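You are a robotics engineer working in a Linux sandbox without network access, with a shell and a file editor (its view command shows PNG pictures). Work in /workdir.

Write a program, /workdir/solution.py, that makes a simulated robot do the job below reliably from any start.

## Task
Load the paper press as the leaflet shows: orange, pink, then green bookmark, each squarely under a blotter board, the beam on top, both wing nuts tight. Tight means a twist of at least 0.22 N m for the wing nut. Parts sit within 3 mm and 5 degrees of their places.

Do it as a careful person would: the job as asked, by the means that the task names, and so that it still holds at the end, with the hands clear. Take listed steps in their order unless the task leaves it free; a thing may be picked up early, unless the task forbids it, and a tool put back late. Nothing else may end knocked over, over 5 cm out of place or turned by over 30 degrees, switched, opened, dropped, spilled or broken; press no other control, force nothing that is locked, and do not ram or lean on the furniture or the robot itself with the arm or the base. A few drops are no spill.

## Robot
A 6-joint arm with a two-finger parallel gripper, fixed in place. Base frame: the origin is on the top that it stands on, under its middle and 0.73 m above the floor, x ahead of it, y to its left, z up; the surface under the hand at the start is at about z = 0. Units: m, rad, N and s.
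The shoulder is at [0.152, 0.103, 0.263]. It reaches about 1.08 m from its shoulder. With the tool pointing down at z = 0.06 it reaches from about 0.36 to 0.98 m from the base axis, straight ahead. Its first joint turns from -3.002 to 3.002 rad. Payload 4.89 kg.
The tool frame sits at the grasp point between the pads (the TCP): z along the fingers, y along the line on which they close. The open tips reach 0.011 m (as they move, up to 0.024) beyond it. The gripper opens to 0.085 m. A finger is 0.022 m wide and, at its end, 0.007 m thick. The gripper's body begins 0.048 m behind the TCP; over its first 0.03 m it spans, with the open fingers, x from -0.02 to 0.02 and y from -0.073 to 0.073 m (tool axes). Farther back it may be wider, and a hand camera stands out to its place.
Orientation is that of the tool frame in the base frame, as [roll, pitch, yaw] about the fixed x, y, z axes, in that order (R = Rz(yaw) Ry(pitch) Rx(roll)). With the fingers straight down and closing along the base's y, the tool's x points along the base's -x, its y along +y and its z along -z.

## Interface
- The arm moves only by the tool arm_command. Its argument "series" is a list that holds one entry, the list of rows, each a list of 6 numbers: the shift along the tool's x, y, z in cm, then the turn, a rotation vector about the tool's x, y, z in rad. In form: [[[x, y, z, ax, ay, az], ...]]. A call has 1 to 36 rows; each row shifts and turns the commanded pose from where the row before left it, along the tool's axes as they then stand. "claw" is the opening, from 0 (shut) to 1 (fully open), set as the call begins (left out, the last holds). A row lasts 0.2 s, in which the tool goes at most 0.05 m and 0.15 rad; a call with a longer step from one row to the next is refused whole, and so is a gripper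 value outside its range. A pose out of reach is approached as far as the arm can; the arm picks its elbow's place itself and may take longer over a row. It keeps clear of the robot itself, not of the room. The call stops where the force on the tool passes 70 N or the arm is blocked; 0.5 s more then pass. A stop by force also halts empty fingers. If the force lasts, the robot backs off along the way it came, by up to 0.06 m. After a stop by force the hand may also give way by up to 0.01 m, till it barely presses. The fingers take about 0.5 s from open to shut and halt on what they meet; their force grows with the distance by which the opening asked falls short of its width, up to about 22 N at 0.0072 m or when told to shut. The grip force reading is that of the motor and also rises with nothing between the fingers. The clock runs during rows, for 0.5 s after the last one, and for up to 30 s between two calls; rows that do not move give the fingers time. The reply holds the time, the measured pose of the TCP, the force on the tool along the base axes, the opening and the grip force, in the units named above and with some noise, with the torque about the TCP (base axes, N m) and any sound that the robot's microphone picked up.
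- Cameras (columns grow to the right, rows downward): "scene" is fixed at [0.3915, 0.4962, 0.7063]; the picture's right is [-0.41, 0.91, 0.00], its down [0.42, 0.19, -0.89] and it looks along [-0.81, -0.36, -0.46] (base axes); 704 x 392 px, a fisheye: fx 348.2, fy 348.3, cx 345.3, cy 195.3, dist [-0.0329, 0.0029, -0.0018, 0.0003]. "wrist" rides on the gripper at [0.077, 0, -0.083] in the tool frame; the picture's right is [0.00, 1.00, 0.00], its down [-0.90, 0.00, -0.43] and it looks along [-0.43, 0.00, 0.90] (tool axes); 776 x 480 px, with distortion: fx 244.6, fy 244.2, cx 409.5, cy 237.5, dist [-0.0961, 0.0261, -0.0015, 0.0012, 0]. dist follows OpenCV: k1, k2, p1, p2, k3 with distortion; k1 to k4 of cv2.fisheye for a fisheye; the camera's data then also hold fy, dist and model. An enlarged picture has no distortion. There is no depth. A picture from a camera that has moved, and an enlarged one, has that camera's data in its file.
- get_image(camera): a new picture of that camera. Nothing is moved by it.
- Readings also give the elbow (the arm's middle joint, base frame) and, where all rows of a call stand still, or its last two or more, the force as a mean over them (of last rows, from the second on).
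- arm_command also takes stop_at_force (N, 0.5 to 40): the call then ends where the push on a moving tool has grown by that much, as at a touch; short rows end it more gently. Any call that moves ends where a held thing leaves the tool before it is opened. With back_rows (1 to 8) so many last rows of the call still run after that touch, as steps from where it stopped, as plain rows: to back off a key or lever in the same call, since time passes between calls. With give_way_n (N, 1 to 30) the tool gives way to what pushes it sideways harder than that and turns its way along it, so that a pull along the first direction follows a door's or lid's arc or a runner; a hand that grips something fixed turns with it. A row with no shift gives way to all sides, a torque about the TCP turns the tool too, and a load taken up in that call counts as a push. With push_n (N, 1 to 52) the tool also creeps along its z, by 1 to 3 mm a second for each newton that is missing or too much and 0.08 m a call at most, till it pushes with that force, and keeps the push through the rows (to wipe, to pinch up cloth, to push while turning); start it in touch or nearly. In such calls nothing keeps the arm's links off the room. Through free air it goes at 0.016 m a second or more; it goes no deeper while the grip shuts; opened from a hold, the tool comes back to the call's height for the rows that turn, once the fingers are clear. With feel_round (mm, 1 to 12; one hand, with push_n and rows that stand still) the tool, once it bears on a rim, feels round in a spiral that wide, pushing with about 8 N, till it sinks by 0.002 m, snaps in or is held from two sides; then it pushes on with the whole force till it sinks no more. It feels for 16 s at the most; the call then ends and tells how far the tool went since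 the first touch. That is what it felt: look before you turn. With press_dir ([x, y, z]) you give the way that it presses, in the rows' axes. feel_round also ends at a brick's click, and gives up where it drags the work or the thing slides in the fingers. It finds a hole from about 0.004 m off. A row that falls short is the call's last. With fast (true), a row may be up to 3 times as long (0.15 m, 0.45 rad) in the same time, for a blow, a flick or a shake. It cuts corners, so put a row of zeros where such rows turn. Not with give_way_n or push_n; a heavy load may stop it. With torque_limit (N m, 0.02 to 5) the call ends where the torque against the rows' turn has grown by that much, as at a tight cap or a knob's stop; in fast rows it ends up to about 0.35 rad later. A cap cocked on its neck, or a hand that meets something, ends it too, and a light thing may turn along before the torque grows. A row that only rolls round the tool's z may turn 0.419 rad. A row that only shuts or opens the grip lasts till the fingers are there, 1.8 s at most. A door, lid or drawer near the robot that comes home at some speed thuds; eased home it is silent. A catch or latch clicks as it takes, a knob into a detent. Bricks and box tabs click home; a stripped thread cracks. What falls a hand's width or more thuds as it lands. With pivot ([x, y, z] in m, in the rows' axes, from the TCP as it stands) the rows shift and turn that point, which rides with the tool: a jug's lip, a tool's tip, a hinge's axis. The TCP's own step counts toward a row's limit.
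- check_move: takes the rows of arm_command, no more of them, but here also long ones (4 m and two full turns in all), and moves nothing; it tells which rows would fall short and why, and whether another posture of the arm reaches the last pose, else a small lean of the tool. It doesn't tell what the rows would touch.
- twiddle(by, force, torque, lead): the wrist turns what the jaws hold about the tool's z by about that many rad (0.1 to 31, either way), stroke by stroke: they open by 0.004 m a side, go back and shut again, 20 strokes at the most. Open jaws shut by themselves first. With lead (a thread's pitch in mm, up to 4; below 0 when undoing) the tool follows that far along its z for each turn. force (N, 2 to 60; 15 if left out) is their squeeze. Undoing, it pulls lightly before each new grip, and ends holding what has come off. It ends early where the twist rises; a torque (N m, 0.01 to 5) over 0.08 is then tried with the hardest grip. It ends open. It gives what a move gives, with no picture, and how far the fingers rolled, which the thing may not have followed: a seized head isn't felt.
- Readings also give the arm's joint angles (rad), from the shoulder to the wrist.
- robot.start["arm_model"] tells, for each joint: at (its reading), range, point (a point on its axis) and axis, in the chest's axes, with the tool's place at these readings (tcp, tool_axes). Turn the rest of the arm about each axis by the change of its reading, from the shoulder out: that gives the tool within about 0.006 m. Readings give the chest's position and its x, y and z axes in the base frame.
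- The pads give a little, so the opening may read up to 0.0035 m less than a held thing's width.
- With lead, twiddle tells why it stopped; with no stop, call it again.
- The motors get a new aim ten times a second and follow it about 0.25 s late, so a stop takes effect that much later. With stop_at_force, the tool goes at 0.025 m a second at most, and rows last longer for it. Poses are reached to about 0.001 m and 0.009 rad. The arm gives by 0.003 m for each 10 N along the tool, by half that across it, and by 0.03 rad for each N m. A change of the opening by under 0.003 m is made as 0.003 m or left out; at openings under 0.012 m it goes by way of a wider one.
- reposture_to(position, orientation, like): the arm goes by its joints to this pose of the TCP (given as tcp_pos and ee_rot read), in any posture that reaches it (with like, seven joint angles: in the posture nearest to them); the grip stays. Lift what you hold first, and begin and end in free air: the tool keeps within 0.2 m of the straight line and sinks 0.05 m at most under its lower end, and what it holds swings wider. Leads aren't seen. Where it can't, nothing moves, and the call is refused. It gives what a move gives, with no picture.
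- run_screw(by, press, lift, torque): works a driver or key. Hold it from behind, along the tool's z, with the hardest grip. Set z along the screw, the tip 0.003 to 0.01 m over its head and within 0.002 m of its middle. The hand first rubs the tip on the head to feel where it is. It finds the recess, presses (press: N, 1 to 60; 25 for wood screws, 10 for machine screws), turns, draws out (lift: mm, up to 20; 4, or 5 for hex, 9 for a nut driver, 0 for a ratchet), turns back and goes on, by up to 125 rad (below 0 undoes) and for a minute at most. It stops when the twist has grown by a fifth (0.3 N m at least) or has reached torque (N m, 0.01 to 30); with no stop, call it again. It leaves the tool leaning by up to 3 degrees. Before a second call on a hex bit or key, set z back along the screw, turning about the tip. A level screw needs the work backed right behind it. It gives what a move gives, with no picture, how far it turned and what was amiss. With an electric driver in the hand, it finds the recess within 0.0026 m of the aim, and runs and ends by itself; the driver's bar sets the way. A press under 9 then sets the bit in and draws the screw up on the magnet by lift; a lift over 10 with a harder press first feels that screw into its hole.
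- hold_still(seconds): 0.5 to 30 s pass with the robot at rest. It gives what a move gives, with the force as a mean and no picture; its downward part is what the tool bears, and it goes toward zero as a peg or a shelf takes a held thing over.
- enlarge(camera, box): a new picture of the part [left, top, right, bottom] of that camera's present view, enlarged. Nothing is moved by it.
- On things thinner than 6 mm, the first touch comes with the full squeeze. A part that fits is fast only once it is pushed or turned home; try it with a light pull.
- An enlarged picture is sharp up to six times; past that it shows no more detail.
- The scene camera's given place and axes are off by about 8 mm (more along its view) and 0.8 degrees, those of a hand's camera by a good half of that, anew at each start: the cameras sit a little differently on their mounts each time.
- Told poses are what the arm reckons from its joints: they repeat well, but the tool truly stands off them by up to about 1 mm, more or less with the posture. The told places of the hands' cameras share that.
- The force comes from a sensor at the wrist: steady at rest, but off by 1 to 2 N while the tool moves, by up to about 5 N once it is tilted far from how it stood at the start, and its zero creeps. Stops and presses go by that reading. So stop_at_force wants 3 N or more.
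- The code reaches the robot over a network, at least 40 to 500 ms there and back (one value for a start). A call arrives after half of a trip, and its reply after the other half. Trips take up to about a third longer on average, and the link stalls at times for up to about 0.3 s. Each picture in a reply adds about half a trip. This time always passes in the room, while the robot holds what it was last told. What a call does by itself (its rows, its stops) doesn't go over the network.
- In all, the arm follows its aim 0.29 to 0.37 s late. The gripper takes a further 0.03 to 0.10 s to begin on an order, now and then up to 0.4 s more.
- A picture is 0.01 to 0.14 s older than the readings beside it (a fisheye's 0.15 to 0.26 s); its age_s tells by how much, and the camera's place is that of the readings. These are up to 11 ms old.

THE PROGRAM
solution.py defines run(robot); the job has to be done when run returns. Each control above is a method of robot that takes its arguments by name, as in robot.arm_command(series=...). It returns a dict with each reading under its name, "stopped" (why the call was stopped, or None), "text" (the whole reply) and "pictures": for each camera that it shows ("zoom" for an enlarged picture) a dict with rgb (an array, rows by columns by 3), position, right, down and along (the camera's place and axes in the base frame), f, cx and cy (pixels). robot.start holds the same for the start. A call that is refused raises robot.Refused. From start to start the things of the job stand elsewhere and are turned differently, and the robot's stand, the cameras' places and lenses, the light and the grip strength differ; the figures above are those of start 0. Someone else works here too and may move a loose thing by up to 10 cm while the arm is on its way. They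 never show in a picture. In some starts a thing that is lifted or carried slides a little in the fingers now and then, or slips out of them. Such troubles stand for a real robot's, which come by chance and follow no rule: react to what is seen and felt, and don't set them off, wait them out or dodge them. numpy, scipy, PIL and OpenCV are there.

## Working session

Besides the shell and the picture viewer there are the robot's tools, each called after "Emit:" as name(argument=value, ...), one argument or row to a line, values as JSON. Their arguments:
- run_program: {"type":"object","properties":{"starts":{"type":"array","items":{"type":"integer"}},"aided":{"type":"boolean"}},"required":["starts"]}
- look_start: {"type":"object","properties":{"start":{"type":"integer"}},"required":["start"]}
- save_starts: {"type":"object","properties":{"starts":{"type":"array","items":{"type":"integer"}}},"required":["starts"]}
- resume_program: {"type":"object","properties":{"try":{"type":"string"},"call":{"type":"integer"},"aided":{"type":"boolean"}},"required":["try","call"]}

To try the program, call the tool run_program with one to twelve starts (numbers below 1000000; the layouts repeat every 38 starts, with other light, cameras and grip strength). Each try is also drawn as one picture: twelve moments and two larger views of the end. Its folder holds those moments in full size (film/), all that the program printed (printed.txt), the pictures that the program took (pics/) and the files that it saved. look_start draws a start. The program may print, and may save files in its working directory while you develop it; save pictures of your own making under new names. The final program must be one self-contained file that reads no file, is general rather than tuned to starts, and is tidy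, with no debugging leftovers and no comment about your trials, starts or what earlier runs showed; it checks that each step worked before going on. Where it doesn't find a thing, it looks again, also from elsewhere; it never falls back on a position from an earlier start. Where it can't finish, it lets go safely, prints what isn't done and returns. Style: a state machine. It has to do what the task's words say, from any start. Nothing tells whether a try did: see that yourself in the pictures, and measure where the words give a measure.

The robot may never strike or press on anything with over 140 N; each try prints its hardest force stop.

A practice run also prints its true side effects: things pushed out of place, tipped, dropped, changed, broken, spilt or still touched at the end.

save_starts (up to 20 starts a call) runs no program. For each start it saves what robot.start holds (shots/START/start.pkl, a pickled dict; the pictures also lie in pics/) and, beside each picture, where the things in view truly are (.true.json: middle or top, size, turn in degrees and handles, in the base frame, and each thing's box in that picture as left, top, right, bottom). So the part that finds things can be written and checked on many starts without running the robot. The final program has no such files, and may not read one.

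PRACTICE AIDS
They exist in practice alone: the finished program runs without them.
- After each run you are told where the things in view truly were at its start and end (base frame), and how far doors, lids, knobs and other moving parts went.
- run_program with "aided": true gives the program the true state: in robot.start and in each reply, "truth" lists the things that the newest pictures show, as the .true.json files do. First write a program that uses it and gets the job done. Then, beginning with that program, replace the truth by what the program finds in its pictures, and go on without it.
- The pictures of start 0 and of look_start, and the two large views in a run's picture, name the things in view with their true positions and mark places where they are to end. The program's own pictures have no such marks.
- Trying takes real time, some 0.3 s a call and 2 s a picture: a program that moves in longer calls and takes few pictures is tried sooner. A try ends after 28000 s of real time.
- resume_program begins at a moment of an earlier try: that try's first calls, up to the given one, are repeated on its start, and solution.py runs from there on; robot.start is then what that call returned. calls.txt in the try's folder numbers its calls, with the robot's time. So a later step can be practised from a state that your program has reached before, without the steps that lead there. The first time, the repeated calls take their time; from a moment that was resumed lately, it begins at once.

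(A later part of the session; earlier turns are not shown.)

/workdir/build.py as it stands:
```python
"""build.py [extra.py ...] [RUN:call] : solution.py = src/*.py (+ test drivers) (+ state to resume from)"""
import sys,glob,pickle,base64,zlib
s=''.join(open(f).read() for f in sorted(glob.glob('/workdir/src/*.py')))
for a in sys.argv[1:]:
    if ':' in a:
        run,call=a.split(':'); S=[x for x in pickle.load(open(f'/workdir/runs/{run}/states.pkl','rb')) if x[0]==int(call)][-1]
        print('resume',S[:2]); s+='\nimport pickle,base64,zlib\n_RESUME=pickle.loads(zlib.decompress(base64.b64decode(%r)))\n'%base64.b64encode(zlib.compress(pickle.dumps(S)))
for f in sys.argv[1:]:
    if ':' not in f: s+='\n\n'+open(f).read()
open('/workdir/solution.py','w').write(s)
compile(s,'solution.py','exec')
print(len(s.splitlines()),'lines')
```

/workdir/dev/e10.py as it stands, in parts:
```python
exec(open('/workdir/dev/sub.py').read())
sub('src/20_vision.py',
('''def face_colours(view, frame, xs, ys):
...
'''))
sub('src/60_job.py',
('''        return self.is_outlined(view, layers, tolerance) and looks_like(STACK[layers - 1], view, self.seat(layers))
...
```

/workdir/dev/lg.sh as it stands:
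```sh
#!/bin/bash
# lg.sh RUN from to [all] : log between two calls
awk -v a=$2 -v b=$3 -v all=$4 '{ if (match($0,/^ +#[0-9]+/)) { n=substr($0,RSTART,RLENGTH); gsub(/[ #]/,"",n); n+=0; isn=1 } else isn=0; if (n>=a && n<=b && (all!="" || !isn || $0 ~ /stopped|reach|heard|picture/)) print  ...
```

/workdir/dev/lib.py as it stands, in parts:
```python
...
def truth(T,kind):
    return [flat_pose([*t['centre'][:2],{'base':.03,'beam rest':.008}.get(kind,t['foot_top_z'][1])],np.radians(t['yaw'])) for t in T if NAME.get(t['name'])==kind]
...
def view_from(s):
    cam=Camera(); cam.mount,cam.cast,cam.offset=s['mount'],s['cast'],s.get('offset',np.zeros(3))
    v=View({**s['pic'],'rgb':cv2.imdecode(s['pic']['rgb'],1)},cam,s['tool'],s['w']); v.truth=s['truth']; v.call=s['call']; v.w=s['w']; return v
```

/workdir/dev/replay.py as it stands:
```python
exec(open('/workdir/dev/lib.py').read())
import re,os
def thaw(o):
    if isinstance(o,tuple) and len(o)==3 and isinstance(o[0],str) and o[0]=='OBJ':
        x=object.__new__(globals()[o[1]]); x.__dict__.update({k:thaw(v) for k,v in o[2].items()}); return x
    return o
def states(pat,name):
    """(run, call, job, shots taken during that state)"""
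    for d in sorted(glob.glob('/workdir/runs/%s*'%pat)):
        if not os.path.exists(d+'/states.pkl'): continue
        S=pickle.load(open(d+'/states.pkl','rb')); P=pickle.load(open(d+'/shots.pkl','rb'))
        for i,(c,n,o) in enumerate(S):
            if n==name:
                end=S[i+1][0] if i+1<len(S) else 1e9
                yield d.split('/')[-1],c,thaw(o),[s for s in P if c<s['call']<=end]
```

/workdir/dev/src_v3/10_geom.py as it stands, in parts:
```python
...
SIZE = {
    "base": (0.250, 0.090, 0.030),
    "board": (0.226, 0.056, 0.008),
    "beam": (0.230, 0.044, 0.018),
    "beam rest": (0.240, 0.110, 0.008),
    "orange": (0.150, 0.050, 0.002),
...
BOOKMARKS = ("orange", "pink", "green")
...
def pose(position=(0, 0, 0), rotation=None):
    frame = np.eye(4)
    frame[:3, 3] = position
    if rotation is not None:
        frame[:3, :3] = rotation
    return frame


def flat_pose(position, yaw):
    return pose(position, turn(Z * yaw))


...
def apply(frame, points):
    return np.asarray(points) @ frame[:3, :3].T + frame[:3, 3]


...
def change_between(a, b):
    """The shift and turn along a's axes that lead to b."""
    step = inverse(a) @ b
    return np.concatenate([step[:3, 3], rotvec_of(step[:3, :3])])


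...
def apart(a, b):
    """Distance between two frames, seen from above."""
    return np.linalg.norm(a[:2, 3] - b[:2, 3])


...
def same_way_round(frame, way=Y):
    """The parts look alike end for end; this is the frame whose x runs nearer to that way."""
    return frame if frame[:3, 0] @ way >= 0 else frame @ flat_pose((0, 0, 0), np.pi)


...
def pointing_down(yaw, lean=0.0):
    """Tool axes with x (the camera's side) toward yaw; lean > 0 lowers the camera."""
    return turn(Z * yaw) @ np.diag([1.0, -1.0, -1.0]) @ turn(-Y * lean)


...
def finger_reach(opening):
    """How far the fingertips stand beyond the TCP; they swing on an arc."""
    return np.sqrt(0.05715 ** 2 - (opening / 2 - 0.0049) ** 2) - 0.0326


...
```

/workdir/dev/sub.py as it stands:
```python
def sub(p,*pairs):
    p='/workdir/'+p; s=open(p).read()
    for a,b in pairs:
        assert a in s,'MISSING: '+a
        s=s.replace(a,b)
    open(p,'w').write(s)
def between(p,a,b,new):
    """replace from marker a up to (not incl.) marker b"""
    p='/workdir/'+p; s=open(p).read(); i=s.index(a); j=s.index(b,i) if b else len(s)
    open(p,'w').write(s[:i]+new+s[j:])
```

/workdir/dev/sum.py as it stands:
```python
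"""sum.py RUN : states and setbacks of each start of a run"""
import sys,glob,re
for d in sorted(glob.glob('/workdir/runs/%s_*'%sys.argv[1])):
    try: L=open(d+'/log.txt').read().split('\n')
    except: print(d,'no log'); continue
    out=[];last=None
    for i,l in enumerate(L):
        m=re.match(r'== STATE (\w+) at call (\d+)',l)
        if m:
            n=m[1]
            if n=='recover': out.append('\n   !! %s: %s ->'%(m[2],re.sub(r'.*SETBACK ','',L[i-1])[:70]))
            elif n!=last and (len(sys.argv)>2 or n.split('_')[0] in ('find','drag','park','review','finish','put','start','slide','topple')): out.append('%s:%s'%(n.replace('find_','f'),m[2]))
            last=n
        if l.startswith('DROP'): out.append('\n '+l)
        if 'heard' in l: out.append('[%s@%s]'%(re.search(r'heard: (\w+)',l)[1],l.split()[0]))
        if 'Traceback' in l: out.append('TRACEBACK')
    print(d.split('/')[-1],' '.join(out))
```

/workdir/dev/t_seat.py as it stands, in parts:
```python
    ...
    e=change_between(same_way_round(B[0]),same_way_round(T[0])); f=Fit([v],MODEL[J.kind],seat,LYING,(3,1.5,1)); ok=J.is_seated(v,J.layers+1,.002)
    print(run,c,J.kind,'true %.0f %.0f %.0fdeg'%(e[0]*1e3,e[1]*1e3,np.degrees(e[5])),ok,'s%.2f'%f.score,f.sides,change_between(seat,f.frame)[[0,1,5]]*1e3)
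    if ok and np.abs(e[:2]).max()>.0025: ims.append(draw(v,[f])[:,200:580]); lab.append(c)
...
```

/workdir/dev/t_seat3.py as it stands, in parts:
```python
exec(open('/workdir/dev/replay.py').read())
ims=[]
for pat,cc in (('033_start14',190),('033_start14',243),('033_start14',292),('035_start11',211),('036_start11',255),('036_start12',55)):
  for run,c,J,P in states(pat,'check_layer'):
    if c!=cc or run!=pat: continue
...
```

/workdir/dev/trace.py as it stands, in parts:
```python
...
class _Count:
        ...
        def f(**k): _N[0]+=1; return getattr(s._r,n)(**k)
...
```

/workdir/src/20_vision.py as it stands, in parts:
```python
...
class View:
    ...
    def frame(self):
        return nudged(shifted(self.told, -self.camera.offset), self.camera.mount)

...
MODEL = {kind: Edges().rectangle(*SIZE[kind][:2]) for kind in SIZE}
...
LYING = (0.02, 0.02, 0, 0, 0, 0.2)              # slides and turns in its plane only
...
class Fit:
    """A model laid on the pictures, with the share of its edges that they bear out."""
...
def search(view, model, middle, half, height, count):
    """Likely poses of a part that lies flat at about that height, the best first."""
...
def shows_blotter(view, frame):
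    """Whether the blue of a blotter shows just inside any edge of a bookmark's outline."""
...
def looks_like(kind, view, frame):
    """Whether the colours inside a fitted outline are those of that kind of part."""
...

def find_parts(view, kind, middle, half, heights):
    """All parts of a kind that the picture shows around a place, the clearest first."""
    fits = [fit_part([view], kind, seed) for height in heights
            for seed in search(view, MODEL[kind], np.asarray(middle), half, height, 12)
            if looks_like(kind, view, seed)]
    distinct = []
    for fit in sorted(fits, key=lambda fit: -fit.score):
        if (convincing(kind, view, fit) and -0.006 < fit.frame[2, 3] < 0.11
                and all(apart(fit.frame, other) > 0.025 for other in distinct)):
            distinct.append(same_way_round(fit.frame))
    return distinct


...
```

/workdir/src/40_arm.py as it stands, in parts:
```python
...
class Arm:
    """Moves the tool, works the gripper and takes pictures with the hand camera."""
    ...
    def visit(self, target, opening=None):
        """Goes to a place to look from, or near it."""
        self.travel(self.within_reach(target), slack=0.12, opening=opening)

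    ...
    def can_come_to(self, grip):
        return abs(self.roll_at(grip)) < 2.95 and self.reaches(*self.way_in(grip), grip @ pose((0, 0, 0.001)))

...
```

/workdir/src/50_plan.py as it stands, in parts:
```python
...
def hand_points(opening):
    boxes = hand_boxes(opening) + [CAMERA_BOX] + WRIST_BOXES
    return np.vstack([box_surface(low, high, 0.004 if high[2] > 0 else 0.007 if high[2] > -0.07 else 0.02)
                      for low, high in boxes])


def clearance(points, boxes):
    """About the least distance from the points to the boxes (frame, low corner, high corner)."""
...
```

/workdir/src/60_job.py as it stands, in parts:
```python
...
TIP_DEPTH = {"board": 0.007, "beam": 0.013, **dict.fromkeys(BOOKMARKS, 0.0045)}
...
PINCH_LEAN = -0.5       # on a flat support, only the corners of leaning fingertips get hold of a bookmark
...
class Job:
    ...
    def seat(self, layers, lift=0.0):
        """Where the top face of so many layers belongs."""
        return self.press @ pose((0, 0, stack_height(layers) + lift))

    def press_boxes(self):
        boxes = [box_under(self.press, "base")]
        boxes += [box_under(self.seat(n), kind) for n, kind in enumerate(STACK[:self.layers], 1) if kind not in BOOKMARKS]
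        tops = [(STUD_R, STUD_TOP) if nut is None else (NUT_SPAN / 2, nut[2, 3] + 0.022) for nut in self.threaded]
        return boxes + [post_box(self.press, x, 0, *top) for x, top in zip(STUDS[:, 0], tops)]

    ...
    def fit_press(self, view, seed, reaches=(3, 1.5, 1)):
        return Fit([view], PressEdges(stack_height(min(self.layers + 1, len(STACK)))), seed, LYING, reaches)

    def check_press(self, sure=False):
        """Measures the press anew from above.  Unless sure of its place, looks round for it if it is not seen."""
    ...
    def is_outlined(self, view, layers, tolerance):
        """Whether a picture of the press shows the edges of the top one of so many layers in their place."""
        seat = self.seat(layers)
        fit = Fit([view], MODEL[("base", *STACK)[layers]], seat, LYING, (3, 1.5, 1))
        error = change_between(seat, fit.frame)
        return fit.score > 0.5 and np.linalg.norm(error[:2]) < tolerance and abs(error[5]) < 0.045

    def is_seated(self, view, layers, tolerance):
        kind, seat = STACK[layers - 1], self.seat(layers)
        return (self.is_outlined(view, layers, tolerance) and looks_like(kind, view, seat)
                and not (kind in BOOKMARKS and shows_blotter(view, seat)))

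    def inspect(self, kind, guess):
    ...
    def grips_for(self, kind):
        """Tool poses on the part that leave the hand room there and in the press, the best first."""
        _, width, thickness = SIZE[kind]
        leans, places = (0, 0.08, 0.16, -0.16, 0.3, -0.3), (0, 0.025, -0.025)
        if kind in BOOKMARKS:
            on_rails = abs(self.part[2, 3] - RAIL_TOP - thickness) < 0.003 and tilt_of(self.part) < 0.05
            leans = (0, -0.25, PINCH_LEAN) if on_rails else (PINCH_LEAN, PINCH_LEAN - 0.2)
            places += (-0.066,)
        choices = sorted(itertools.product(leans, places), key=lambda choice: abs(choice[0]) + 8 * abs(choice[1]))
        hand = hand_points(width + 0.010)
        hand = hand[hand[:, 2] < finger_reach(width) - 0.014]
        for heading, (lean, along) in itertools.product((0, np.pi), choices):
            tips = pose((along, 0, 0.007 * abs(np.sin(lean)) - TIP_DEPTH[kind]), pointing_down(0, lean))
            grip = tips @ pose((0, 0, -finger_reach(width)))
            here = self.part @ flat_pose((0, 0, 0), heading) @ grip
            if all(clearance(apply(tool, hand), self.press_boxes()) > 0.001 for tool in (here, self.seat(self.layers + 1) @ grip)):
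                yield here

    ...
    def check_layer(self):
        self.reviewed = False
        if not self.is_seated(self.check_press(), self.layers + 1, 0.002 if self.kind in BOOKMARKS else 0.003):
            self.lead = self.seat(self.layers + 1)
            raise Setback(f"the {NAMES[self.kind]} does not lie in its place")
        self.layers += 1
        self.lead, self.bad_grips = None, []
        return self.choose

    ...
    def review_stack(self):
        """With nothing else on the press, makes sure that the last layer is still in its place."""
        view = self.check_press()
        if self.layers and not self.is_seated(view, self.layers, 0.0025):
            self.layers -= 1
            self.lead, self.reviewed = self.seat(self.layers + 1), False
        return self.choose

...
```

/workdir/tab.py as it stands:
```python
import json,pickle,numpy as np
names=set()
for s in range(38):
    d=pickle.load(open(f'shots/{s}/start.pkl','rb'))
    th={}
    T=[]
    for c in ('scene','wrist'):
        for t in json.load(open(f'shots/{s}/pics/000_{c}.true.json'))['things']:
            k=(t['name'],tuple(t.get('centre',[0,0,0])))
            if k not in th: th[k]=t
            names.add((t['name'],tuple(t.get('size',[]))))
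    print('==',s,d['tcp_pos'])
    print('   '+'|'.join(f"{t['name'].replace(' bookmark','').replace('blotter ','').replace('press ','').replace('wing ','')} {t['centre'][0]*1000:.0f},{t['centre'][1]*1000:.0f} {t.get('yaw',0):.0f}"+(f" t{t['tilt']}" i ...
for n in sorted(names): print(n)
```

View /workdir/pics/m.png

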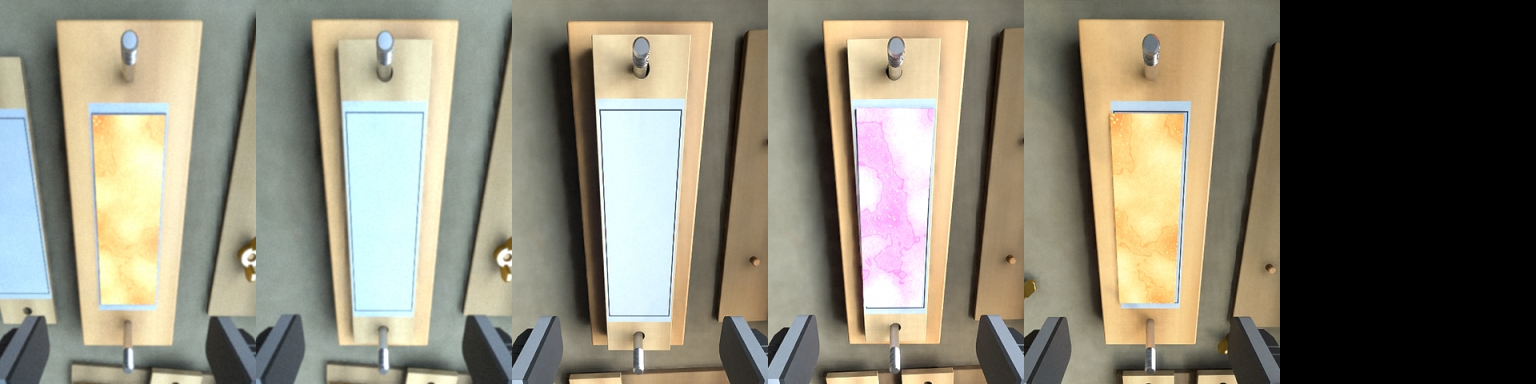

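```bash
cd /workdir && cat > dev/t_seat2.py <<'E'
exec(open('/workdir/dev/replay.py').read())
for pat in ('033','035','036'):
  for run,c,J,P in states(pat,'check_layer'):
    if not P or J.kind not in BOOKMARKS: continue
    v=view_from(P[-1]); J.press=J.fit_press(v,J.press).frame; seat=J.seat(J.layers+1)
    T=truth(v.truth,J.kind); B=truth(v.truth,'base')
    if not T or not B: continue
    e=change_between(same_way_round(B[0]),same_way_round(T[0])); model=MODEL[J.kind]; t=time.time()
    f0=Fit([v],model,seat,LYING,(3,1.5,1))
    fs=[Fit([v],model,same_way_round(s,seat[:3,0]),LYING,(3,1.5,1)) for s in search(v,model,seat[:3,3],.025,seat[2,3],6)]
    far=[f for f in fs if np.linalg.norm(change_between(seat,f.frame)[:2])>.002]
    b=max(far,key=lambda f:f.score)
    print(run,c,J.kind,'true %.0f %.0f %.0fdeg'%(e[0]*1e3,e[1]*1e3,np.degrees(e[5])),'seat %.2f other %.2f'%(f0.score,b.score),change_between(seat,b.frame)[[0,1]]*1e3,'%.2fs'%(time.time()-t) ,'<<<' if b.score>f0.score else '')
E
python dev/t_seat2.py 2>&1 | cut -c1-150
```

```text
033_start0 164 orange true 1 -1 0deg seat 1.00 other 0.73 [12.27 -0.22] 0.29s 
033_start0 268 pink true 1 -1 0deg seat 1.00 other 0.73 [-8.82 -0.14] 0.28s 
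033_start0 316 green true 1 -1 0deg seat 0.97 other 0.69 [  0.33 -15.56] 0.28s 
033_start1 111 orange true 0 0 0deg seat 1.00 other 0.72 [-8.8   0.11] 0.27s 
033_start1 186 pink true 1 -1 -1deg seat 0.88 other 0.72 [-7.03 -0.21] 0.27s 
033_start1 232 green true -1 -0 0deg seat 0.81 other 0.73 [ 6.62 -0.25] 0.27s 
033_start11 107 orange true -1 -1 0deg seat 0.98 other 0.86 [ 6.76 -0.54] 0.30s 
033_start11 154 pink true 0 0 -1deg seat 0.97 other 0.70 [-9.05 -0.07] 0.29s 
033_start14 150 orange true 0 0 0deg seat 1.00 other 0.72 [11.96  0.04] 0.26s 
033_start14 267 pink true 0 0 0deg seat 0.98 other 0.84 [-7.03  0.32] 0.27s 
033_start14 317 green true -0 -1 0deg seat 0.86 other 0.69 [ 7.17 -0.23] 0.28s 
035_start0 493 orange true -0 -1 -1deg seat 1.00 other 0.72 [11.23 -0.58] 0.29s 
035_start0 564 pink true -0 -1 0deg seat 1.00 other 0.75 [-9.65 -0.06] 0.27s 
035_start0 612 green true 1 -1 0deg seat 0.91 other 0.66 [21.12 -0.73] 0.27s 
035_start11 130 orange true -0 -1 -1deg seat 1.00 other 0.72 [11.43 -0.45] 0.27s 
035_start11 180 pink true 0 0 0deg seat 0.84 other 0.73 [12.76  0.13] 0.26s 
035_start11 248 green true -0 -1 0deg seat 0.94 other 0.66 [16.39 -0.92] 0.24s 
035_start12 89 orange true 0 -1 0deg seat 1.00 other 0.84 [ 6.76 -0.38] 0.30s 
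035_start12 136 pink true 0 0 0deg seat 1.00 other 0.84 [6.78 0.21] 0.30s 
035_start12 210 green true -1 0 0deg seat 0.89 other 0.88 [6.08 0.05] 0.31s 
035_start16 107 orange true 1 0 0deg seat 1.00 other 0.72 [20.95  0.19] 0.30s 
035_start16 157 pink true 0 0 0deg seat 1.00 other 0.86 [6.66 0.66] 0.17s 
035_start16 216 green true 0 0 0deg seat 0.98 other 0.67 [19.88 -0.16] 0.20s 
035_start28 218 orange true -1 0 0deg seat 1.00 other 0.89 [ 6.75 -0.08] 0.26s 
035_start28 296 pink true 0 0 0deg seat 1.00 other 0.70 [-9.18  0.1 ] 0.25s 
035_start28 370 green true -1 0 0deg seat 0.77 other 0.64 [ 5.97 -0.29] 0.25s 
035_start4 106 orange true 0 0 0deg seat 1.00 other 0.73 [-9.53  0.33] 0.30s 
035_start4 158 pink true 0 -1 0deg seat 1.00 other 0.70 [-9.23 -0.25] 0.29s 
035_start4 214 green true 0 -1 -1deg seat 0.94 other 0.81 [ 6.42 -0.36] 0.18s 
036_start0 112 orange true -0 -1 0deg seat 1.00 other 0.75 [12.33 -0.31] 0.18s 
036_start11 160 orange true 0 1 0deg seat 1.00 other 0.73 [13.43  0.78] 0.28s 
036_start11 241 pink true 5 2 -2deg seat 0.78 other 0.94 [4.4  1.84] 0.17s <<<
036_start11 255 pink true 2 1 -1deg seat 0.92 other 0.92 [1.8  0.92] 0.23s 
036_start11 269 pink true 2 1 -1deg seat 0.98 other 0.72 [13.12  0.78] 0.21s 
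036_start12 55 orange true 0 3 0deg seat 0.47 other 0.86 [6.65 2.91] 0.30s <<<
036_start12 69 orange true 1 1 0deg seat 1.00 other 0.73 [-9.06  0.85] 0.29s 
036_start12 200 pink true 0 0 0deg seat 1.00 other 0.84 [6.21 0.26] 0.18s 
036_start15 106 orange true 1 -1 0deg seat 1.00 other 0.72 [-10.85  -0.05] 0.23s 
036_start15 189 pink true 6 17 2deg seat 0.64 other 1.00 [ 6.08 18.03] 0.24s <<<
036_start15 325 green true 1 -1 0deg seat 0.88 other 0.67 [-6.29 -0.07] 0.25s 
036_start16 45 orange true 2 11 -1deg seat 0.75 other 1.00 [ 1.44 11.39] 0.18s <<<
036_start2 55 orange true 0 2 0deg seat 0.92 other 0.94 [-0.57  2.11] 0.18s <<<
036_start2 70 orange true 0 0 0deg seat 1.00 other 0.73 [-9.7   0.56] 0.30s 
036_start20 75 orange true 1 0 0deg seat 1.00 other 0.73 [-8.45  0.71] 0.25s 
036_start26 55 orange true 2 3 -1deg seat 0.75 other 1.00 [0.98 3.93] 0.26s <<<
036_start26 178 pink true 2 12 -2deg seat 0.67 other 1.00 [ 1.01 12.13] 0.25s <<<
036_start3 103 orange true -1 0 0deg seat 1.00 other 0.86 [6.85 0.36] 0.30s 
036_start4 83 orange true 1 -1 0deg seat 1.00 other 0.73 [-8.96 -0.4 ] 0.30s 
036_start4 256 pink true 0 -1 0deg seat 0.95 other 0.70 [12.78 -0.51] 0.30s 
036_start8 45 orange true -0 13 -1deg seat 0.72 other 1.00 [-1.14 13.11] 0.30s <<<
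036_start8 206 pink true 0 -1 0deg seat 1.00 other 0.72 [-8.97 -0.57] 0.30s 
036_start8 327 green true 0 0 0deg seat 0.94 other 0.70 [15.08  0.08] 0.31s 
036_start9 115 orange true 0 0 0deg seat 1.00 other 0.72 [-9.43  0.7 ] 0.32s 
036_start9 190 pink true 4 11 6deg seat 0.69 other 1.00 [ 3.34 11.88] 0.30s <<<
```

```bash
cd /workdir && cat > dev/e11.py <<'E'
exec(open('/workdir/dev/sub.py').read())
sub('src/20_vision.py',
('''def find_parts(''','''def likeliest_place(view, kind, frame):
    """The frame, unless a place close by suits the picture clearly better: the edges of a
    bookmark that lies askew are easily mixed up with the frame printed under it."""
    seeds = [frame] + search(view, MODEL[kind], frame[:3, 3], 0.025, frame[2, 3], 6)
    given, *rivals = (Fit([view], MODEL[kind], seed, LYING, (3, 1.5, 1)) for seed in seeds)
    best = max(rivals, key=lambda fit: fit.score)
    return same_way_round(best.frame, frame[:3, 0]) if best.score > max(given.score + 0.06, 0.85) else frame


def find_parts('''))
sub('src/60_job.py',
('''        return (self.is_outlined(view, layers, tolerance) and looks_like(kind, view, seat)
                and not (kind in BOOKMARKS and shows_blotter(view, seat)))
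''','''        if kind in BOOKMARKS and (shows_blotter(view, seat) or apart(likeliest_place(view, kind, seat), seat) > tolerance):
            return False
        return self.is_outlined(view, layers, tolerance) and looks_like(kind, view, seat)
'''),
('''        if not self.is_seated(self.check_press(), self.layers + 1, 0.002 if self.kind in BOOKMARKS else 0.003):
            self.lead = self.seat(self.layers + 1)
''','''        view = self.check_press()
        if not self.is_seated(view, self.layers + 1, 0.002 if self.kind in BOOKMARKS else 0.003):
            self.lead = likeliest_place(view, self.kind, self.seat(self.layers + 1))
'''),
('''            self.lead, self.reviewed = self.seat(self.layers + 1), False
''','''            self.lead, self.reviewed = likeliest_place(view, self.kind, self.seat(self.layers + 1)), False
'''))
E
python dev/e11.py; grep -n "STATE" runs/035_start11/log.txt | sed -n 1,40p | awk '{printf "%s:%s ",$3,$6}'; echo; dev/lg.sh 035_start11 211 240 a | head -60
```

```text
find_press:0 find_nut:26 take_nut:32 recover:37 find_nut:39 take_nut:52 park_nut:60 find_nut:67 find_nut:73 take_nut:81 park_nut:88 find_nut:96 find_part:102 take_part:110 carry_part:118 lay_part:122 check_layer:130 find_part:132 take_part:136 carry_part:143 lay_part:147 check_layer:154 find_part:156 take_part:160 carry_part:168 lay_part:172 check_layer:180 find_part:182 take_part:191 carry_part:199 lay_part:203 check_layer:211 find_part:213 take_part:217 carry_part:236 lay_part:240 check_layer:248 find_part:250 take_part:259 carry_part:266 
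 #211 t344.5 (256.3 -440.0 65.0|0.5 -0.3 90.7) w70.4 g0.0 F[-0.2  0.3 -0.1] Tz0.010 q6 0.13
 < lay_part check_layer  (0.3s)
== STATE check_layer at call 211
> check_layer
 #212 t346.1 (256.0 -457.7 164.3|0.1 -0.1 90.7) w70.4 g0.0 F[0.1 0.7 0. ] Tz0.000 q6 0.12 
 #213 picture 67
 < check_press View (255.5 -439.1 29.7|0.0 0.0 90.7) (0.1s)
 < is_outlined True  (0.0s)
 < is_seated True  (0.0s)
 < check_layer choose  (0.1s)
== STATE find_part at call 213
> find_part
 < find_parts []  (1.1s)
 < find_parts [(212.1 -164.8 19.4|0.0 0.0 84.7)]  (1.3s)
> inspect green (212.1 -164.8 19.4|0.0 0.0 84.7)
 #214 t351.0 (213.9 -251.6 139.5|0.0 0.0 84.8) w66.3 g0.1 F[ 0.7  0.5 -0.3] Tz0.010 q6 0.17 
 #215 picture 68
 #216 t352.8 (251.5 -224.6 140.5|0.0 0.0 84.8) w66.3 g0.0 F[ 0.   0.  -0.5] Tz0.000 q6 0.33 
 #217 picture 69
 < inspect (211.6 -165.0 17.3|0.0 0.0 84.7)  (0.1s)
 < find_part take_part  (2.6s)
== STATE take_part at call 217
> take_part
 unreachable (211.6 -165.0 32.7|0.0 0.0 84.7) would fall short: row 2, 3 (row 2: the arm would meet the robot's body; short by 0.051 m and 0.0 rad; no clear posture reaches the last pose from here; it
 unreachable (213.9 -140.1 32.7|0.0 0.0 84.7) would fall short: row 2, 3 (row 2: the arm would meet the robot's body; short by 0.065 m and 0.0 rad; no clear posture reaches the last pose from here; it
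 unreachable (209.3 -189.9 32.7|0.0 0.0 84.7) would fall short: row 2, 3 (row 2: the arm would meet the robot's body; short by 0.035 m and 0.0 rad; no clear posture reaches the last pose from here; it
 unreachable (211.2 -169.9 33.8|10.6 -11.6 84.3) would fall short: row 2, 3 (row 2: the arm would meet the robot's body; short by 0.006 m and 0.0 rad; no clear posture reaches the last pose from here;
 unreachable (206.6 -219.8 32.7|0.0 0.0 84.7) would fall short: row 2, 3 (row 2: the arm would meet the robot's body; short by 0.013 m and 0.0 rad; no clear posture reaches the last pose from here; it
 unreachable (213.4 -145.0 33.8|10.6 -11.6 84.3) would fall short: row 2, 3 (row 2: the arm would meet the robot's body; short by 0.01 m and 0.0 rad; no clear posture reaches the last pose from here; 
 unreachable (208.9 -194.8 33.8|10.6 -11.6 84.3) would fall short: row 2, 3 (row 2: the arm would meet the robot's body; short by 0.006 m and 0.0 rad; no clear posture reaches the last pose from here;
 unreachable (210.7 -174.5 33.7|21.1 -23.2 82.8) would fall short: row 3, 4 (row 3: the arm would meet the robot's body; short by 0.016 m and 0.0 rad; no clear posture reaches the last pose from here;
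 unreachable (205.6 -230.8 32.7|0.0 0.0 84.7) would fall short: row 3 (row 3: the arm would meet the robot's body; short by 0.044 m and 0.0 rad; no clear posture reaches the last pose from here; it do
 unreachable (206.1 -224.7 33.8|10.6 -11.6 84.3) would fall short: row 3 (row 3: the arm would meet the robot's body; short by 0.013 m and 0.0 rad; no clear posture reaches the last pose from here; it
 unreachable (213.0 -149.6 33.7|21.1 -23.2 82.8) would fall short: row 3, 4 (row 3: the arm would meet the robot's body; short by 0.016 m and 0.0 rad; no clear posture reaches the last pose from here;
 unreachable (208.4 -199.4 33.7|21.1 -23.2 82.8) would fall short: row 4 (row 4: the arm would meet the robot's body; short by 0.043 m and 0.0 rad; no clear posture reaches the last pose from here; it
 #231 t357.6 (204.4 -245.7 133.2|10.6 -11.8 84.3) w60.5 g0.1 F[0.4 0.3 0.7] Tz0.020 q6 0.10 
 #232 t359.2 (205.0 -239.3 50.8|10.7 -11.8 84.4) w60.5 g0.0 F[-0.1  0.6  1.2] Tz0.000 q6 0.10 
 #233 t361.2 (204.9 -236.4 34.9|10.7 -11.7 84.4) w60.5 g0.1 F[0.3 0.3 0.6] Tz0.030 q6 0.10 
 #234 t362.8 (204.9 -236.4 34.8|10.7 -11.7 84.4) w49.9 g10.4 F[0.3 0.5 0.3] Tz0.030 q6 0.10
 #235 t364.7 (205.0 -236.1 54.8|10.7 -11.7 84.4) w49.9 g10.8 F[-0.3  0.4 -0.4] Tz-0.020 q6 0.10 
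 #236 picture 70
 < measure_held 0.0010 (65.7 -0.1 34.5|-0.0 -14.6 0.5) (0.1s)
 < take_part carry_part  (0.2s)
== STATE carry_part at call 236
> carry_part
> carry (150.5 -440.3 67.7|0.0 0.0 90.7)
 < way_clear True  (0.0s)
 #238 t368.4 (151.8 -512.6 84.8|11.4 -11.6 90.5) w49.9 g11.4 F[0.5 0.9 0.5] Tz0.030 q6 -0.09
 < carry None  (0.0s)
 #239 picture 71
 < is_outlined True  (0.0s)
 < press_is_unchanged True  (0.1s)
 #240 picture 72
 < measure_held 0.0002 (65.5 0.0 34.7|-0.0 -14.5 0.5) (0.1s)
 < carry_part lay_part  (0.2s)
== STATE lay_part at call 240
> lay_part
> align 0.0080 [0 0 0] (256.9 -511.2 84.8|11.5 -11.3 90.6)
```

```bash
cd /workdir && python dev/sum.py 036 | grep -A30 start11 | head -24 | cut -c1-260; dev/lg.sh 036_start11 385 440 | grep -v picture | head -50
```

```text
036_start11 fpress:0 fpart:26 
 DROP 0 orange 53 
   !! 43: the held part slipped out of the fingers -> fpart:45 topple_part:54 fpart:61 drag_part:81 fpart:87 drag_part:96 fpart:103 
   !! 128: the orange bookmark was not found -> fpart:130 fpart:162 
 DROP 1 board 12 
   !! 179: the held part slipped out of the fingers -> 
   !! 183: the blotter board does not lie in its place -> fpart:185 fpart:218 
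 DROP 2 pink 2 
   !! 239: the held part slipped out of the fingers -> 
   !! 243: the pink bookmark does not lie in its place -> fpart:245 slide_part:249 
   !! 257: the pink bookmark does not lie in its place -> fpart:259 slide_part:263 fpart:271 
 DROP 3 board 78 
   !! 290: the held part slipped out of the fingers -> fpart:292 drag_part:296 fpart:302 fpart:328 drag_part:355 
   !! 357: the green bookmark is out of reach -> fpart:359 drag_part:382 
   !! 384: the green bookmark is out of reach -> fpart:386 drag_part:409 
   !! 411: the green bookmark is out of reach -> fpart:413 drag_part:436 
   !! 438: the green bookmark is out of reach -> fpart:440 drag_part:463 
   !! 465: the green bookmark is out of reach -> fpart:467 drag_part:490 
   !! 492: the green bookmark is out of reach -> fpart:494
036_start12 fpress:0 fpart:26 
 DROP 0 orange 40 
   !! 43: the held part slipped out of the fingers -> fpart:45 slide_part:49 
   !! 57: the orange bookmark does not lie in its place -> fpart:59 slide_part:63 fpart:71 
 DROP 1 board 11 
 < release None  (0.0s)
 < recover choose  (0.0s)
== STATE find_part at call 386
> find_part
> inspect green (211.7 -164.9 17.2|0.2 0.8 84.8)
 < inspect (211.6 -165.0 17.0|0.2 0.8 84.8)  (0.1s)
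 < find_part take_part  (0.1s)
== STATE take_part at call 390
> take_part
 unreachable (211.8 -164.9 32.4|0.2 0.8 84.8) would fall short: row 2, 3 (row 2: the arm would meet the robot's body; short by 0.049 m and 0.0 rad; no clear posture reaches the last pose from here; it
 unreachable (214.1 -140.0 32.2|0.2 0.8 84.8) would fall short: row 2, 3 (row 2: the arm would meet the robot's body; short by 0.063 m and 0.0 rad; no clear posture reaches the last pose from here; it
 unreachable (209.5 -189.8 32.6|0.2 0.8 84.8) would fall short: row 2, 3 (row 2: the arm would meet the robot's body; short by 0.034 m and 0.0 rad; no clear posture reaches the last pose from here; it
 unreachable (211.4 -169.8 33.6|10.7 -10.8 84.3) would fall short: row 2, 3 (row 2: the arm would meet the robot's body; short by 0.005 m and 0.0 rad; no clear posture reaches the last pose from here;
 unreachable (213.6 -144.9 33.4|10.7 -10.8 84.3) would fall short: row 2, 3 (row 2: the arm would meet the robot's body; short by 0.009 m and 0.0 rad; no clear posture reaches the last pose from here;
 unreachable (209.1 -194.7 33.8|10.7 -10.8 84.3) would fall short: row 2, 3 (row 2: the arm would meet the robot's body; short by 0.005 m and 0.0 rad; no clear posture reaches the last pose from here;
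 unreachable (211.0 -174.4 33.4|21.3 -22.4 82.8) would fall short: row 3, 4 (row 3: the arm would meet the robot's body; short by 0.015 m and 0.0 rad; no clear posture reaches the last pose from here;
 unreachable (205.8 -230.6 32.9|0.2 0.8 84.8) would fall short: row 3 (row 3: the arm would meet the robot's body; short by 0.043 m and 0.0 rad; no clear posture reaches the last pose from here; it do
 unreachable (213.2 -149.5 33.2|21.3 -22.4 82.8) would fall short: row 3, 4 (row 3: the arm would meet the robot's body; short by 0.015 m and 0.0 rad; no clear posture reaches the last pose from here;
 unreachable (208.7 -199.3 33.6|21.3 -22.4 82.8) would fall short: row 4 (row 4: the arm would meet the robot's body; short by 0.043 m and 0.0 rad; no clear posture reaches the last pose from here; it
 unreachable (211.8 -164.9 32.4|-0.8 0.2 -95.2) would fall short: row 9, 10 (row 9: the arm would meet the robot's body; short by 0.049 m and 0.0 rad; no clear posture reaches the last pose from here;
 unreachable (214.1 -140.0 32.2|-0.8 0.2 -95.2) would fall short: row 9, 10 (row 9: the arm would meet the robot's body; short by 0.063 m and 0.0 rad; no clear posture reaches the last pose from here;
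 unreachable (212.3 -160.0 33.5|-12.7 -10.7 -94.5) would fall short: row 10, 11 (row 10: the arm would meet the robot's body; short by 0.092 m and 0.0 rad; no clear posture reaches the last pose from 
 unreachable (210.0 -184.8 33.7|-12.7 -10.7 -94.5) would fall short: row 10, 11 (row 10: the arm would meet the robot's body; short by 0.081 m and 0.0 rad; no clear posture reaches the last pose from 
 unreachable (214.5 -135.1 33.3|-12.7 -10.7 -94.5) would fall short: row 10, 11 (row 10: the arm would meet the robot's body; short by 0.099 m and 0.0 rad; no clear posture reaches the last pose from 
 unreachable (212.7 -155.4 33.3|-24.5 -21.5 -92.8) would fall short: row 11, 12 (row 11: the arm would meet the robot's body; short by 0.118 m and 0.0 rad; no clear posture reaches the last pose from 
 unreachable (217.8 -99.1 31.9|-0.8 0.2 -95.2) would fall short: row 9, 10 (row 9: the arm would meet the robot's body; short by 0.081 m and 0.0 rad; no clear posture reaches the last pose from here; 
 unreachable (210.4 -180.3 33.4|-24.5 -21.5 -92.8) would fall short: row 11, 12 (row 11: the arm would meet the robot's body; short by 0.116 m and 0.0 rad; no clear posture reaches the last pose from 
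 unreachable (215.0 -130.5 33.1|-24.5 -21.5 -92.8) would fall short: row 11, 12 (row 11: the arm would meet the robot's body; short by 0.114 m and 0.0 rad; no clear posture reaches the last pose from 
 < take_part drag_part  (0.1s)
== STATE drag_part at call 409
> drag_part
> shove (176.6 -165.4 17.0|0.0 0.0 84.8) [ 212. -165.   17.] 0
> put_fingertips [ 212. -165.    9.] 3.0508 0
 unreachable (211.6 -165.0 32.4|0.0 0.0 174.8) would fall short: row 5, 6 (row 5: the arm would meet the robot's body; short by 0.049 m and 0.0 rad; another posture of the arm reaches the last pose)
 unreachable (211.6 -165.0 32.4|0.0 0.0 -5.2) would fall short: row 5, 6 (row 5: the arm would meet the robot's body; short by 0.049 m and 0.0 rad; another posture of the arm reaches the last pose)
 ! put_fingertips SETBACK the green bookmark is out of reach
 ! shove SETBACK the green bookmark is out of reach
 ! drag_part SETBACK the green bookmark is out of reach
== STATE recover at call 411
> recover
> release
 < release None  (0.0s)
 < recover choose  (0.0s)
== STATE find_part at call 413
> find_part
> inspect green (211.6 -165.0 17.0|0.2 0.8 84.8)
 < inspect (211.8 -164.7 17.4|0.2 0.8 84.8)  (0.1s)
 < find_part take_part  (0.1s)
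== STATE take_part at call 417
> take_part
```

```bash
cd /workdir && cat > dev/t_grip.py <<'E'
exec(open('/workdir/dev/replay.py').read())
for run,c,J,P in states('036_start11','take_part'):
    if c!=390: continue
    kind='green'; _,width,_=SIZE[kind]
    hand = hand_points(width + 0.010); hand = hand[hand[:, 2] < finger_reach(width) - 0.014]
    for L in (0,2,4):
      J.layers=L
      for lean in (0,-.15,-.25,-.35,-.5):
        row=[]
        for along in (-.025,-.032,-.055,-.06,-.066,-.072):
            tips = pose((along, 0, 0.007 * abs(np.sin(lean)) - TIP_DEPTH[kind]), pointing_down(0, lean))
            grip = tips @ pose((0, 0, -finger_reach(width)))
            row.append(clearance(apply(J.seat(L+1)@grip,hand),J.press_boxes())*1e3)
        print(L,lean,np.array(row))
E
python dev/t_grip.py; diff <(sed -n '/def grips_for/,/def take_part/p' dev/src_v3/60_job.py) <(sed -n '/def grips_for/,/def take_part/p' src/60_job.py); python tab.py | head -45 | cut -c1-200
```

```text
0 0 [14.86 14.86 14.86 13.    7.    1.  ]
0 -0.15 [14.06 14.06  7.18  3.19  1.    1.  ]
0 -0.25 [13.33 10.45  2.01  1.    1.    1.  ]
0 -0.35 [10.45  5.14  1.    1.    1.    1.  ]
0 -0.5 [ 1.05 -2.05  1.    1.    1.    1.  ]
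2 0 [14.86 14.86 14.86 13.    7.    1.  ]
2 -0.15 [14.06 14.06  9.2   4.2   1.    1.  ]
2 -0.25 [13.33 13.33  3.68  1.    1.    1.  ]
2 -0.35 [12.43 12.43  1.    1.    1.    1.  ]
2 -0.5 [6.74 6.74 1.   1.   1.   1.  ]
4 0 [14.86 14.86 14.86 13.    7.    1.  ]
4 -0.15 [14.06 14.06 10.21  6.22  1.    1.  ]
4 -0.25 [13.33 13.33  5.35  2.02  1.    1.  ]
4 -0.35 [12.43 12.43  1.44  1.    1.    1.  ]
4 -0.5 [10.81 10.81  1.    1.    1.    1.  ]
8c8
<             places += (-0.055, -0.066)
---
>             places += (-0.066,)
== 0 [0.5525, -0.258, 0.2765]
   board 208,-827 -88|board 289,-825 -88|board 371,-822 -88|green 222,-288 -78|orange 302,-271 -78|pink 383,-254 -78|base 251,-547 -87|beam 416,-512 -85|leaflet 570,-558 -91|nut 90,-628 -162 t90|nut 3
== 1 [0.4103, -0.2311, 0.2817]
   board 227,-818 -87|board 309,-814 -87|board 391,-811 -87|green 235,-266 -94|orange 317,-272 -94|orange t-shirt 301,53 0|pink 399,-278 -94|base 241,-544 -92|beam 415,-530 -90|leaflet 556,-534 -89|sh
== 2 [0.4142, -0.2478, 0.3082]
   board 215,-817 -83|board 296,-808 -83|board 378,-798 -83|green 210,-278 -91|orange 292,-280 -91|orange t-shirt 301,53 0|pink 374,-281 -91|base 245,-530 -90|beam 415,-530 -90|leaflet 560,-551 -91|sh
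== 3 [0.1142, -0.6241, 0.258]
   board 227,-846 -79|board 308,-831 -79|board 388,-816 -79|green 216,-289 -77|orange 296,-270 -77|pink 376,-251 -77|base 246,-530 -87|beam 415,-530 -90|nut 131,-556 4 t90|nut 351,-439 69 t90
== 4 [0.1833, -0.567, 0.3039]
   board 214,-861 -95|board 296,-869 -95|board 377,-877 -95|green 222,-311 -103|orange 302,-330 -103|pink 381,-349 -103|base 241,-599 -90|beam 415,-580 -90|leaflet 571,-580 -91|nut 152,-652 -65 t90|nu
== 5 [-0.1775, -0.7554, 0.2766]
   board 224,-803 -82|board 305,-792 -82|board 386,-781 -82|green 210,-277 -87|orange 292,-273 -87|pink 374,-270 -87|base 245,-530 -90|beam 415,-530 -90|nut 159,-495 18 t90|nut 316,-472 -80 t90
== 6 [0.038, -0.4678, 0.3492]
   board 241,-762 -92|board 323,-765 -92|board 405,-768 -92|green 238,-229 -98|orange 319,-240 -98|pink 400,-251 -98|base 245,-480 -90|beam 415,-480 -90|nut 119,-385 102 t90|nut 340,-585 150 t90
== 7 [0.4291, -0.2309, 0.3095]
   board 237,-819 -94|board 319,-824 -94|board 401,-830 -94|green 237,-274 -90|orange 319,-274 -90|orange t-shirt 301,53 0|pink 401,-274 -90|base 245,-530 -90|beam 415,-530 -90|leaflet 562,-530 -89|sh
== 8 [0.3964, -0.4065, 0.3124]
   board 234,-772 -92|board 316,-774 -92|board 398,-777 -92|green 242,-237 -86|orange 324,-231 -86|pink 406,-224 -86|base 248,-485 -92|beam 415,-480 -90|leaflet 568,-453 -92|nut 111,-535 155 t90|nut 3
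== 9 [0.2439, -0.4982, 0.2971]
   board 237,-793 -96|board 319,-802 -96|board 400,-811 -96|green 207,-289 -87|orange 289,-285 -87|pink 371,-280 -87|base 245,-530 -90|beam 417,-509 -87|leaflet 565,-519 -91|nut 137,-475 -80 t90|nut 3
== 10 [0.3348, -0.3258, 0.2591]
   board 208,-797 -101|board 288,-813 -101|board 369,-829 -101|green 233,-280 -88|orange 315,-277 -88|orange t-shirt 301,53 0|pink 397,-274 -88|base 245,-530 -90|beam 415,-530 -90|leaflet 557,-526 -90
== 11 [0.172, -0.4208, 0.3412]
   board 219,-728 -86|board 301,-722 -86|board 383,-716 -86|green 212,-166 -95|orange 294,-173 -95|pink 376,-181 -95|base 256,-440 -89|beam 419,-428 -87|nut 70,-492 -33 t90|nut 135,-447 53 t90
== 12 [0.4575, -0.1925, 0.3206]
   board 245,-715 -89|board 327,-714 -89|board 409,-713 -89|green 208,-191 -86|orange 290,-186 -86|pink 372,-181 -86|base 245,-430 -90|beam 415,-430 -90|leaflet 565,-413 -90|nut 113,-503 173 t90|nut 3
== 13 [0.5868, -0.2057, 0.3061]
   board 239,-741 -89|board 321,-739 -89|board 403,-737 -89|green 220,-227 -85|orange 302,-220 -85|pink 383,-213 -85|base 249,-483 -91|beam 416,-467 -92|leaflet 566,-497 -92|nut 347,-541 91 t90|nut 35
== 14 [0.5267, -0.2486, 0.2679]
   board 212,-873 -95|board 294,-880 -95|board 375,-886 -95|green 227,-330 -94|orange 309,-336 -94|orange t-shirt 301,3 0|pink 390,-342 -94|base 245,-598 -89|beam 415,-580 -90|leaflet 564,-570 -92|shi
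== 15 [-0.1922, -0.7519, 0.3061]
   board 234,-808 -88|board 316,-805 -88|board 397,-802 -88|green 220,-271 -92|orange 301,-274 -92|pink 383,-278 -92|base 245,-530 -90|beam 419,-530 -95|nut 127,-700 166 t90|nut 337,-544 -89 t90
== 16 [-0.0071, -0.4738, 0.324]
   board 234,-731 -91|board 316,-732 -91|board 398,-733 -91|green 240,-189 -88|orange 322,-186 -88|pink 404,-183 -88|base 245,-430 -90|beam 416,-446 -95|nut 139,-496 -105 t90|nut 147,-394 -32 t90
== 17 [0.0311, -0.5939, 0.2779]
   board 221,-819 -93|board 303,-824 -93|board 385,-829 -93|green 234,-293 -86|orange 316,-288 -86|pink 398,-282 -86|base 240,-555 -90|beam 415,-530 -90|nut 33,-631 10 t90|nut 136,-619 -132 t90
== 18 [0.1419, -0.5655, 0.3238]
   board 229,-819 -88|board 311,-817 -88|board 393,-814 -88|green 233,-285 -90|orange 315,-285 -90|pink 397,-285 -90|base 245,-530 -90|beam 417,-520 -88|nut 145,-359 -20 t90|nut 319,-608 -130 t90
== 19 [0.3123, -0.4551, 0.3351]
   board 234,-825 -93|board 316,-829 -93|board 398,-833 -93|green 216,-261 -99|orange 297,-274 -99|pink 378,-287 -99|base 245,-530 -90|beam 415,-530 -90|leaflet 564,-547 -89|nut 340,-396 -19|nut 358,-
== 20 [-0.1181, -0.7674, 0.2656]
   board 231,-796 -91|board 313,-798 -91|board 395,-799 -91|green 210,-296 -82|orange 291,-285 -82|pink 372,-274 -82|base 245,-530 -90|beam 415,-530 -90|nut 107,-638 -21 t90|nut 324,-654 58 t90
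== 21 [0.3118, -0.4484, 0.3286]
   board 204,-816 -83|board 286,-806 -83|board 367,-796 -83|green 239,-268 -99|orange 320,-281 -99|pink 401,-293 -99|base 245,-530 -90|beam 417,-532 -95|leaflet 567,-517 -90|nut 93,-585 -79 t90|nut 32
== 22 [0.3955, -0.2951, 0.2972]Exception ignored on flushing sys.stdout:
BrokenPipeError: [Errno 32] Broken pipe
```

```bash
cd /workdir && cat > dev/x_reach2.py <<'E'
def run(robot):
    arm=Arm(robot); part=flat_pose((.2116,-.165,.0173),np.radians(84.7)); width=.05
    arm.visit(pose((.25,-.225,.14),pointing_down(np.radians(84.8))),.06)
    for lean in (0,-.15,-.2,-.25,-.3,-.35,-.42,-.5):
        row=''
        for along in (0,-.025,-.032,-.055,-.06,-.066,-.072):
            tips = pose((along, 0, 0.007 * abs(np.sin(lean)) - .0045), pointing_down(0, lean))
            g=part@tips@pose((0,0,-finger_reach(width)))
            row+=' '+('Y' if arm.can_come_to(g) else '-')
        print(lean,row)
E
python build.py dev/x_reach2.py
```

```text
1824 lines
```

Emit:
run_program(
  starts=[11],
  aided=true,
)

```text
start 11: the program ran to its end; ended at 16 s after 57 calls; force stops 0; side effects: none; picture: runs/037_start11/film.png
truly, at the start (base frame, m): press base middle [0.256, -0.44, 0.046], turned -89.0 degrees; orange bookmark middle [0.294, -0.173, 0.017], turned -95.0 degrees; blotter board middle [0.219, -0.728, 0.02], turned -86.0 degrees; pink bookmark middle [0.376, -0.181, 0.017], turned -95.0 degrees; blotter board middle [0.301, -0.722, 0.02], turned -86.0 degrees; green bookmark middle [0.212, -0.166, 0.017], turned -95.0 degrees; blotter board middle [0.383, -0.716, 0.02], turned -86.0 degrees; press beam middle [0.419, -0.428, 0.017], turned -87.0 degrees; wing nut middle [0.135, -0.447, 0.009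], turned 53.0 degrees; wing nut middle [0.07, -0.492, 0.009], turned -33.0 degrees; beam rest middle [0.389, -0.429, 0.008], turned -87.0 degrees; bookmark rest middle [0.294, -0.173, 0.008], turned -95.0 degrees
truly, at the end (base frame, m): press base middle [0.256, -0.44, 0.046], turned -89.0 degrees; orange bookmark middle [0.294, -0.173, 0.017], turned -95.0 degrees; blotter board middle [0.219, -0.728, 0.02], turned -86.0 degrees; pink bookmark middle [0.376, -0.181, 0.017], turned -95.0 degrees; blotter board middle [0.301, -0.722, 0.02], turned -86.0 degrees; green bookmark middle [0.212, -0.166, 0.017], turned -95.0 degrees; blotter board middle [0.383, -0.716, 0.02], turned -86.0 degrees; press beam middle [0.419, -0.428, 0.017], turned -87.0 degrees; wing nut middle [0.135, -0.447, 0.009], turned 53.0 degrees; wing nut middle [0.07, -0.492, 0.009], turned -33.0 degrees; bookmark rest middle [0.294, -0.173, 0.008], turned -95.0 degrees; beam rest middle [0.389, -0.429, 0.008], turned -87.0 degrees; press leaflet middle [0.562, -0.434, 0.133], turned -90.0 degrees; orange t-shirt middle [0.301, 0.153, 0.036], its own corners (two of the hem, then the upper outer ends) [[0.305, 0.074, 0.005], [0.297, 0.146, 0.005], [0.399, 0.202, 0.005], [0.224, 0.098, 0.005]], the middle of its top edge [0.324, 0.237, 0.009], 21% lying open; shirt basket middle [0.31, 0.15, 0.043], turned 0.0 degrees
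0  - - - - - - -
-0.15  - - - - - Y Y
-0.2  - - - - Y Y Y
-0.25  - - - - Y Y Y
-0.3  - - - Y Y Y Y
-0.35  - - - Y Y Y Y
-0.42  - - - Y Y Y Y
-0.5  - - - Y Y Y Y
```

```bash
cd /workdir && cat > dev/e12.py <<'E'
exec(open('/workdir/dev/sub.py').read())
sub('src/60_job.py',
('leans = (0, -0.25, PINCH_LEAN) if on_rails','leans = (0, -0.25, -0.35, PINCH_LEAN) if on_rails'),
('''            if all(clearance(apply(tool, hand), self.press_boxes()) > 0.001 for tool in (here, self.seat(self.layers + 1) @ grip)):
''','''            if all(clearance(apply(tool, hand), self.press_boxes()) > 0.0005
                   for tool in (here, self.seat(self.layers + 1) @ grip)):
'''))
E
python dev/e12.py; cat dev/slips.py; python dev/slips.py 032 033 034 035 036 | cut -c1-220
```

```text
import sys,glob,re
import numpy as np
tot=0
for pat in sys.argv[1:]:
 for d in sorted(glob.glob('/workdir/runs/%s*/log.txt'%pat)):
    L=open(d).read().split('\n'); st=None; t0=None; prev=None; out=[]; n=0
    for i,l in enumerate(L):
        m=re.match(r'== STATE (\w+)',l)
        if m:
            st=m[1]
            if st in('take_part','take_nut'): t0=None; what=st[5:]
        m=re.match(r' +#(\d+) t([\d.]+) \(([-\d.]+) ([-\d.]+) ([-\d.]+)\|.*w([\d.]+) g([\d.]+)',l)
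        if m:
            t=float(m[2]); p=np.array([float(m[k]) for k in (3,4,5)])
            if t0 is None and st in('take_part','take_nut') and float(m[7])>3 and float(m[6])>10: t0=t; p0=p; w=float(m[6]); n+=1
            if 'left the tool' in l and t0 is not None and not L[i-1].startswith('DROP') and what=='part':
                out.append('#%s %s w%.0f dt%.1f d%.0f z%.0f'%(m[1],st,w,t-t0,np.linalg.norm((p-p0)[:2]),p[2]))
    tot+=n
    if out: print(d.split('/')[-2],n,' | '.join(out))
print(tot)
033_start0 14 #179 carry_part w56 dt5.3 d246 z68
033_start14 20 #188 lay_part w56 dt6.6 d277 z124
035_start0 30 #510 carry_part w56 dt5.2 d207 z68
035_start12 9 #183 take_part w47 dt1.4 d0 z50
035_start28 20 #177 carry_part w50 dt5.2 d314 z64 | #268 carry_part w50 dt3.7 d165 z74 | #391 carry_part w56 dt6.6 d365 z89 | #415 carry_part w56 dt3.8 d1 z88
036_start0 9 #39 carry_part w50 dt5.2 d321 z64 | #167 take_part w56 dt1.6 d0 z40
036_start15 14 #75 take_part w50 dt1.6 d0 z40 | #234 carry_part w56 dt3.7 d19 z79
036_start20 7 #39 carry_part w50 dt4.7 d242 z63 | #154 put_back w56 dt9.4 d1 z58
036_start8 17 #85 carry_part w56 dt5.9 d339 z68 | #344 carry_part w56 dt4.3 d104 z89
292
```

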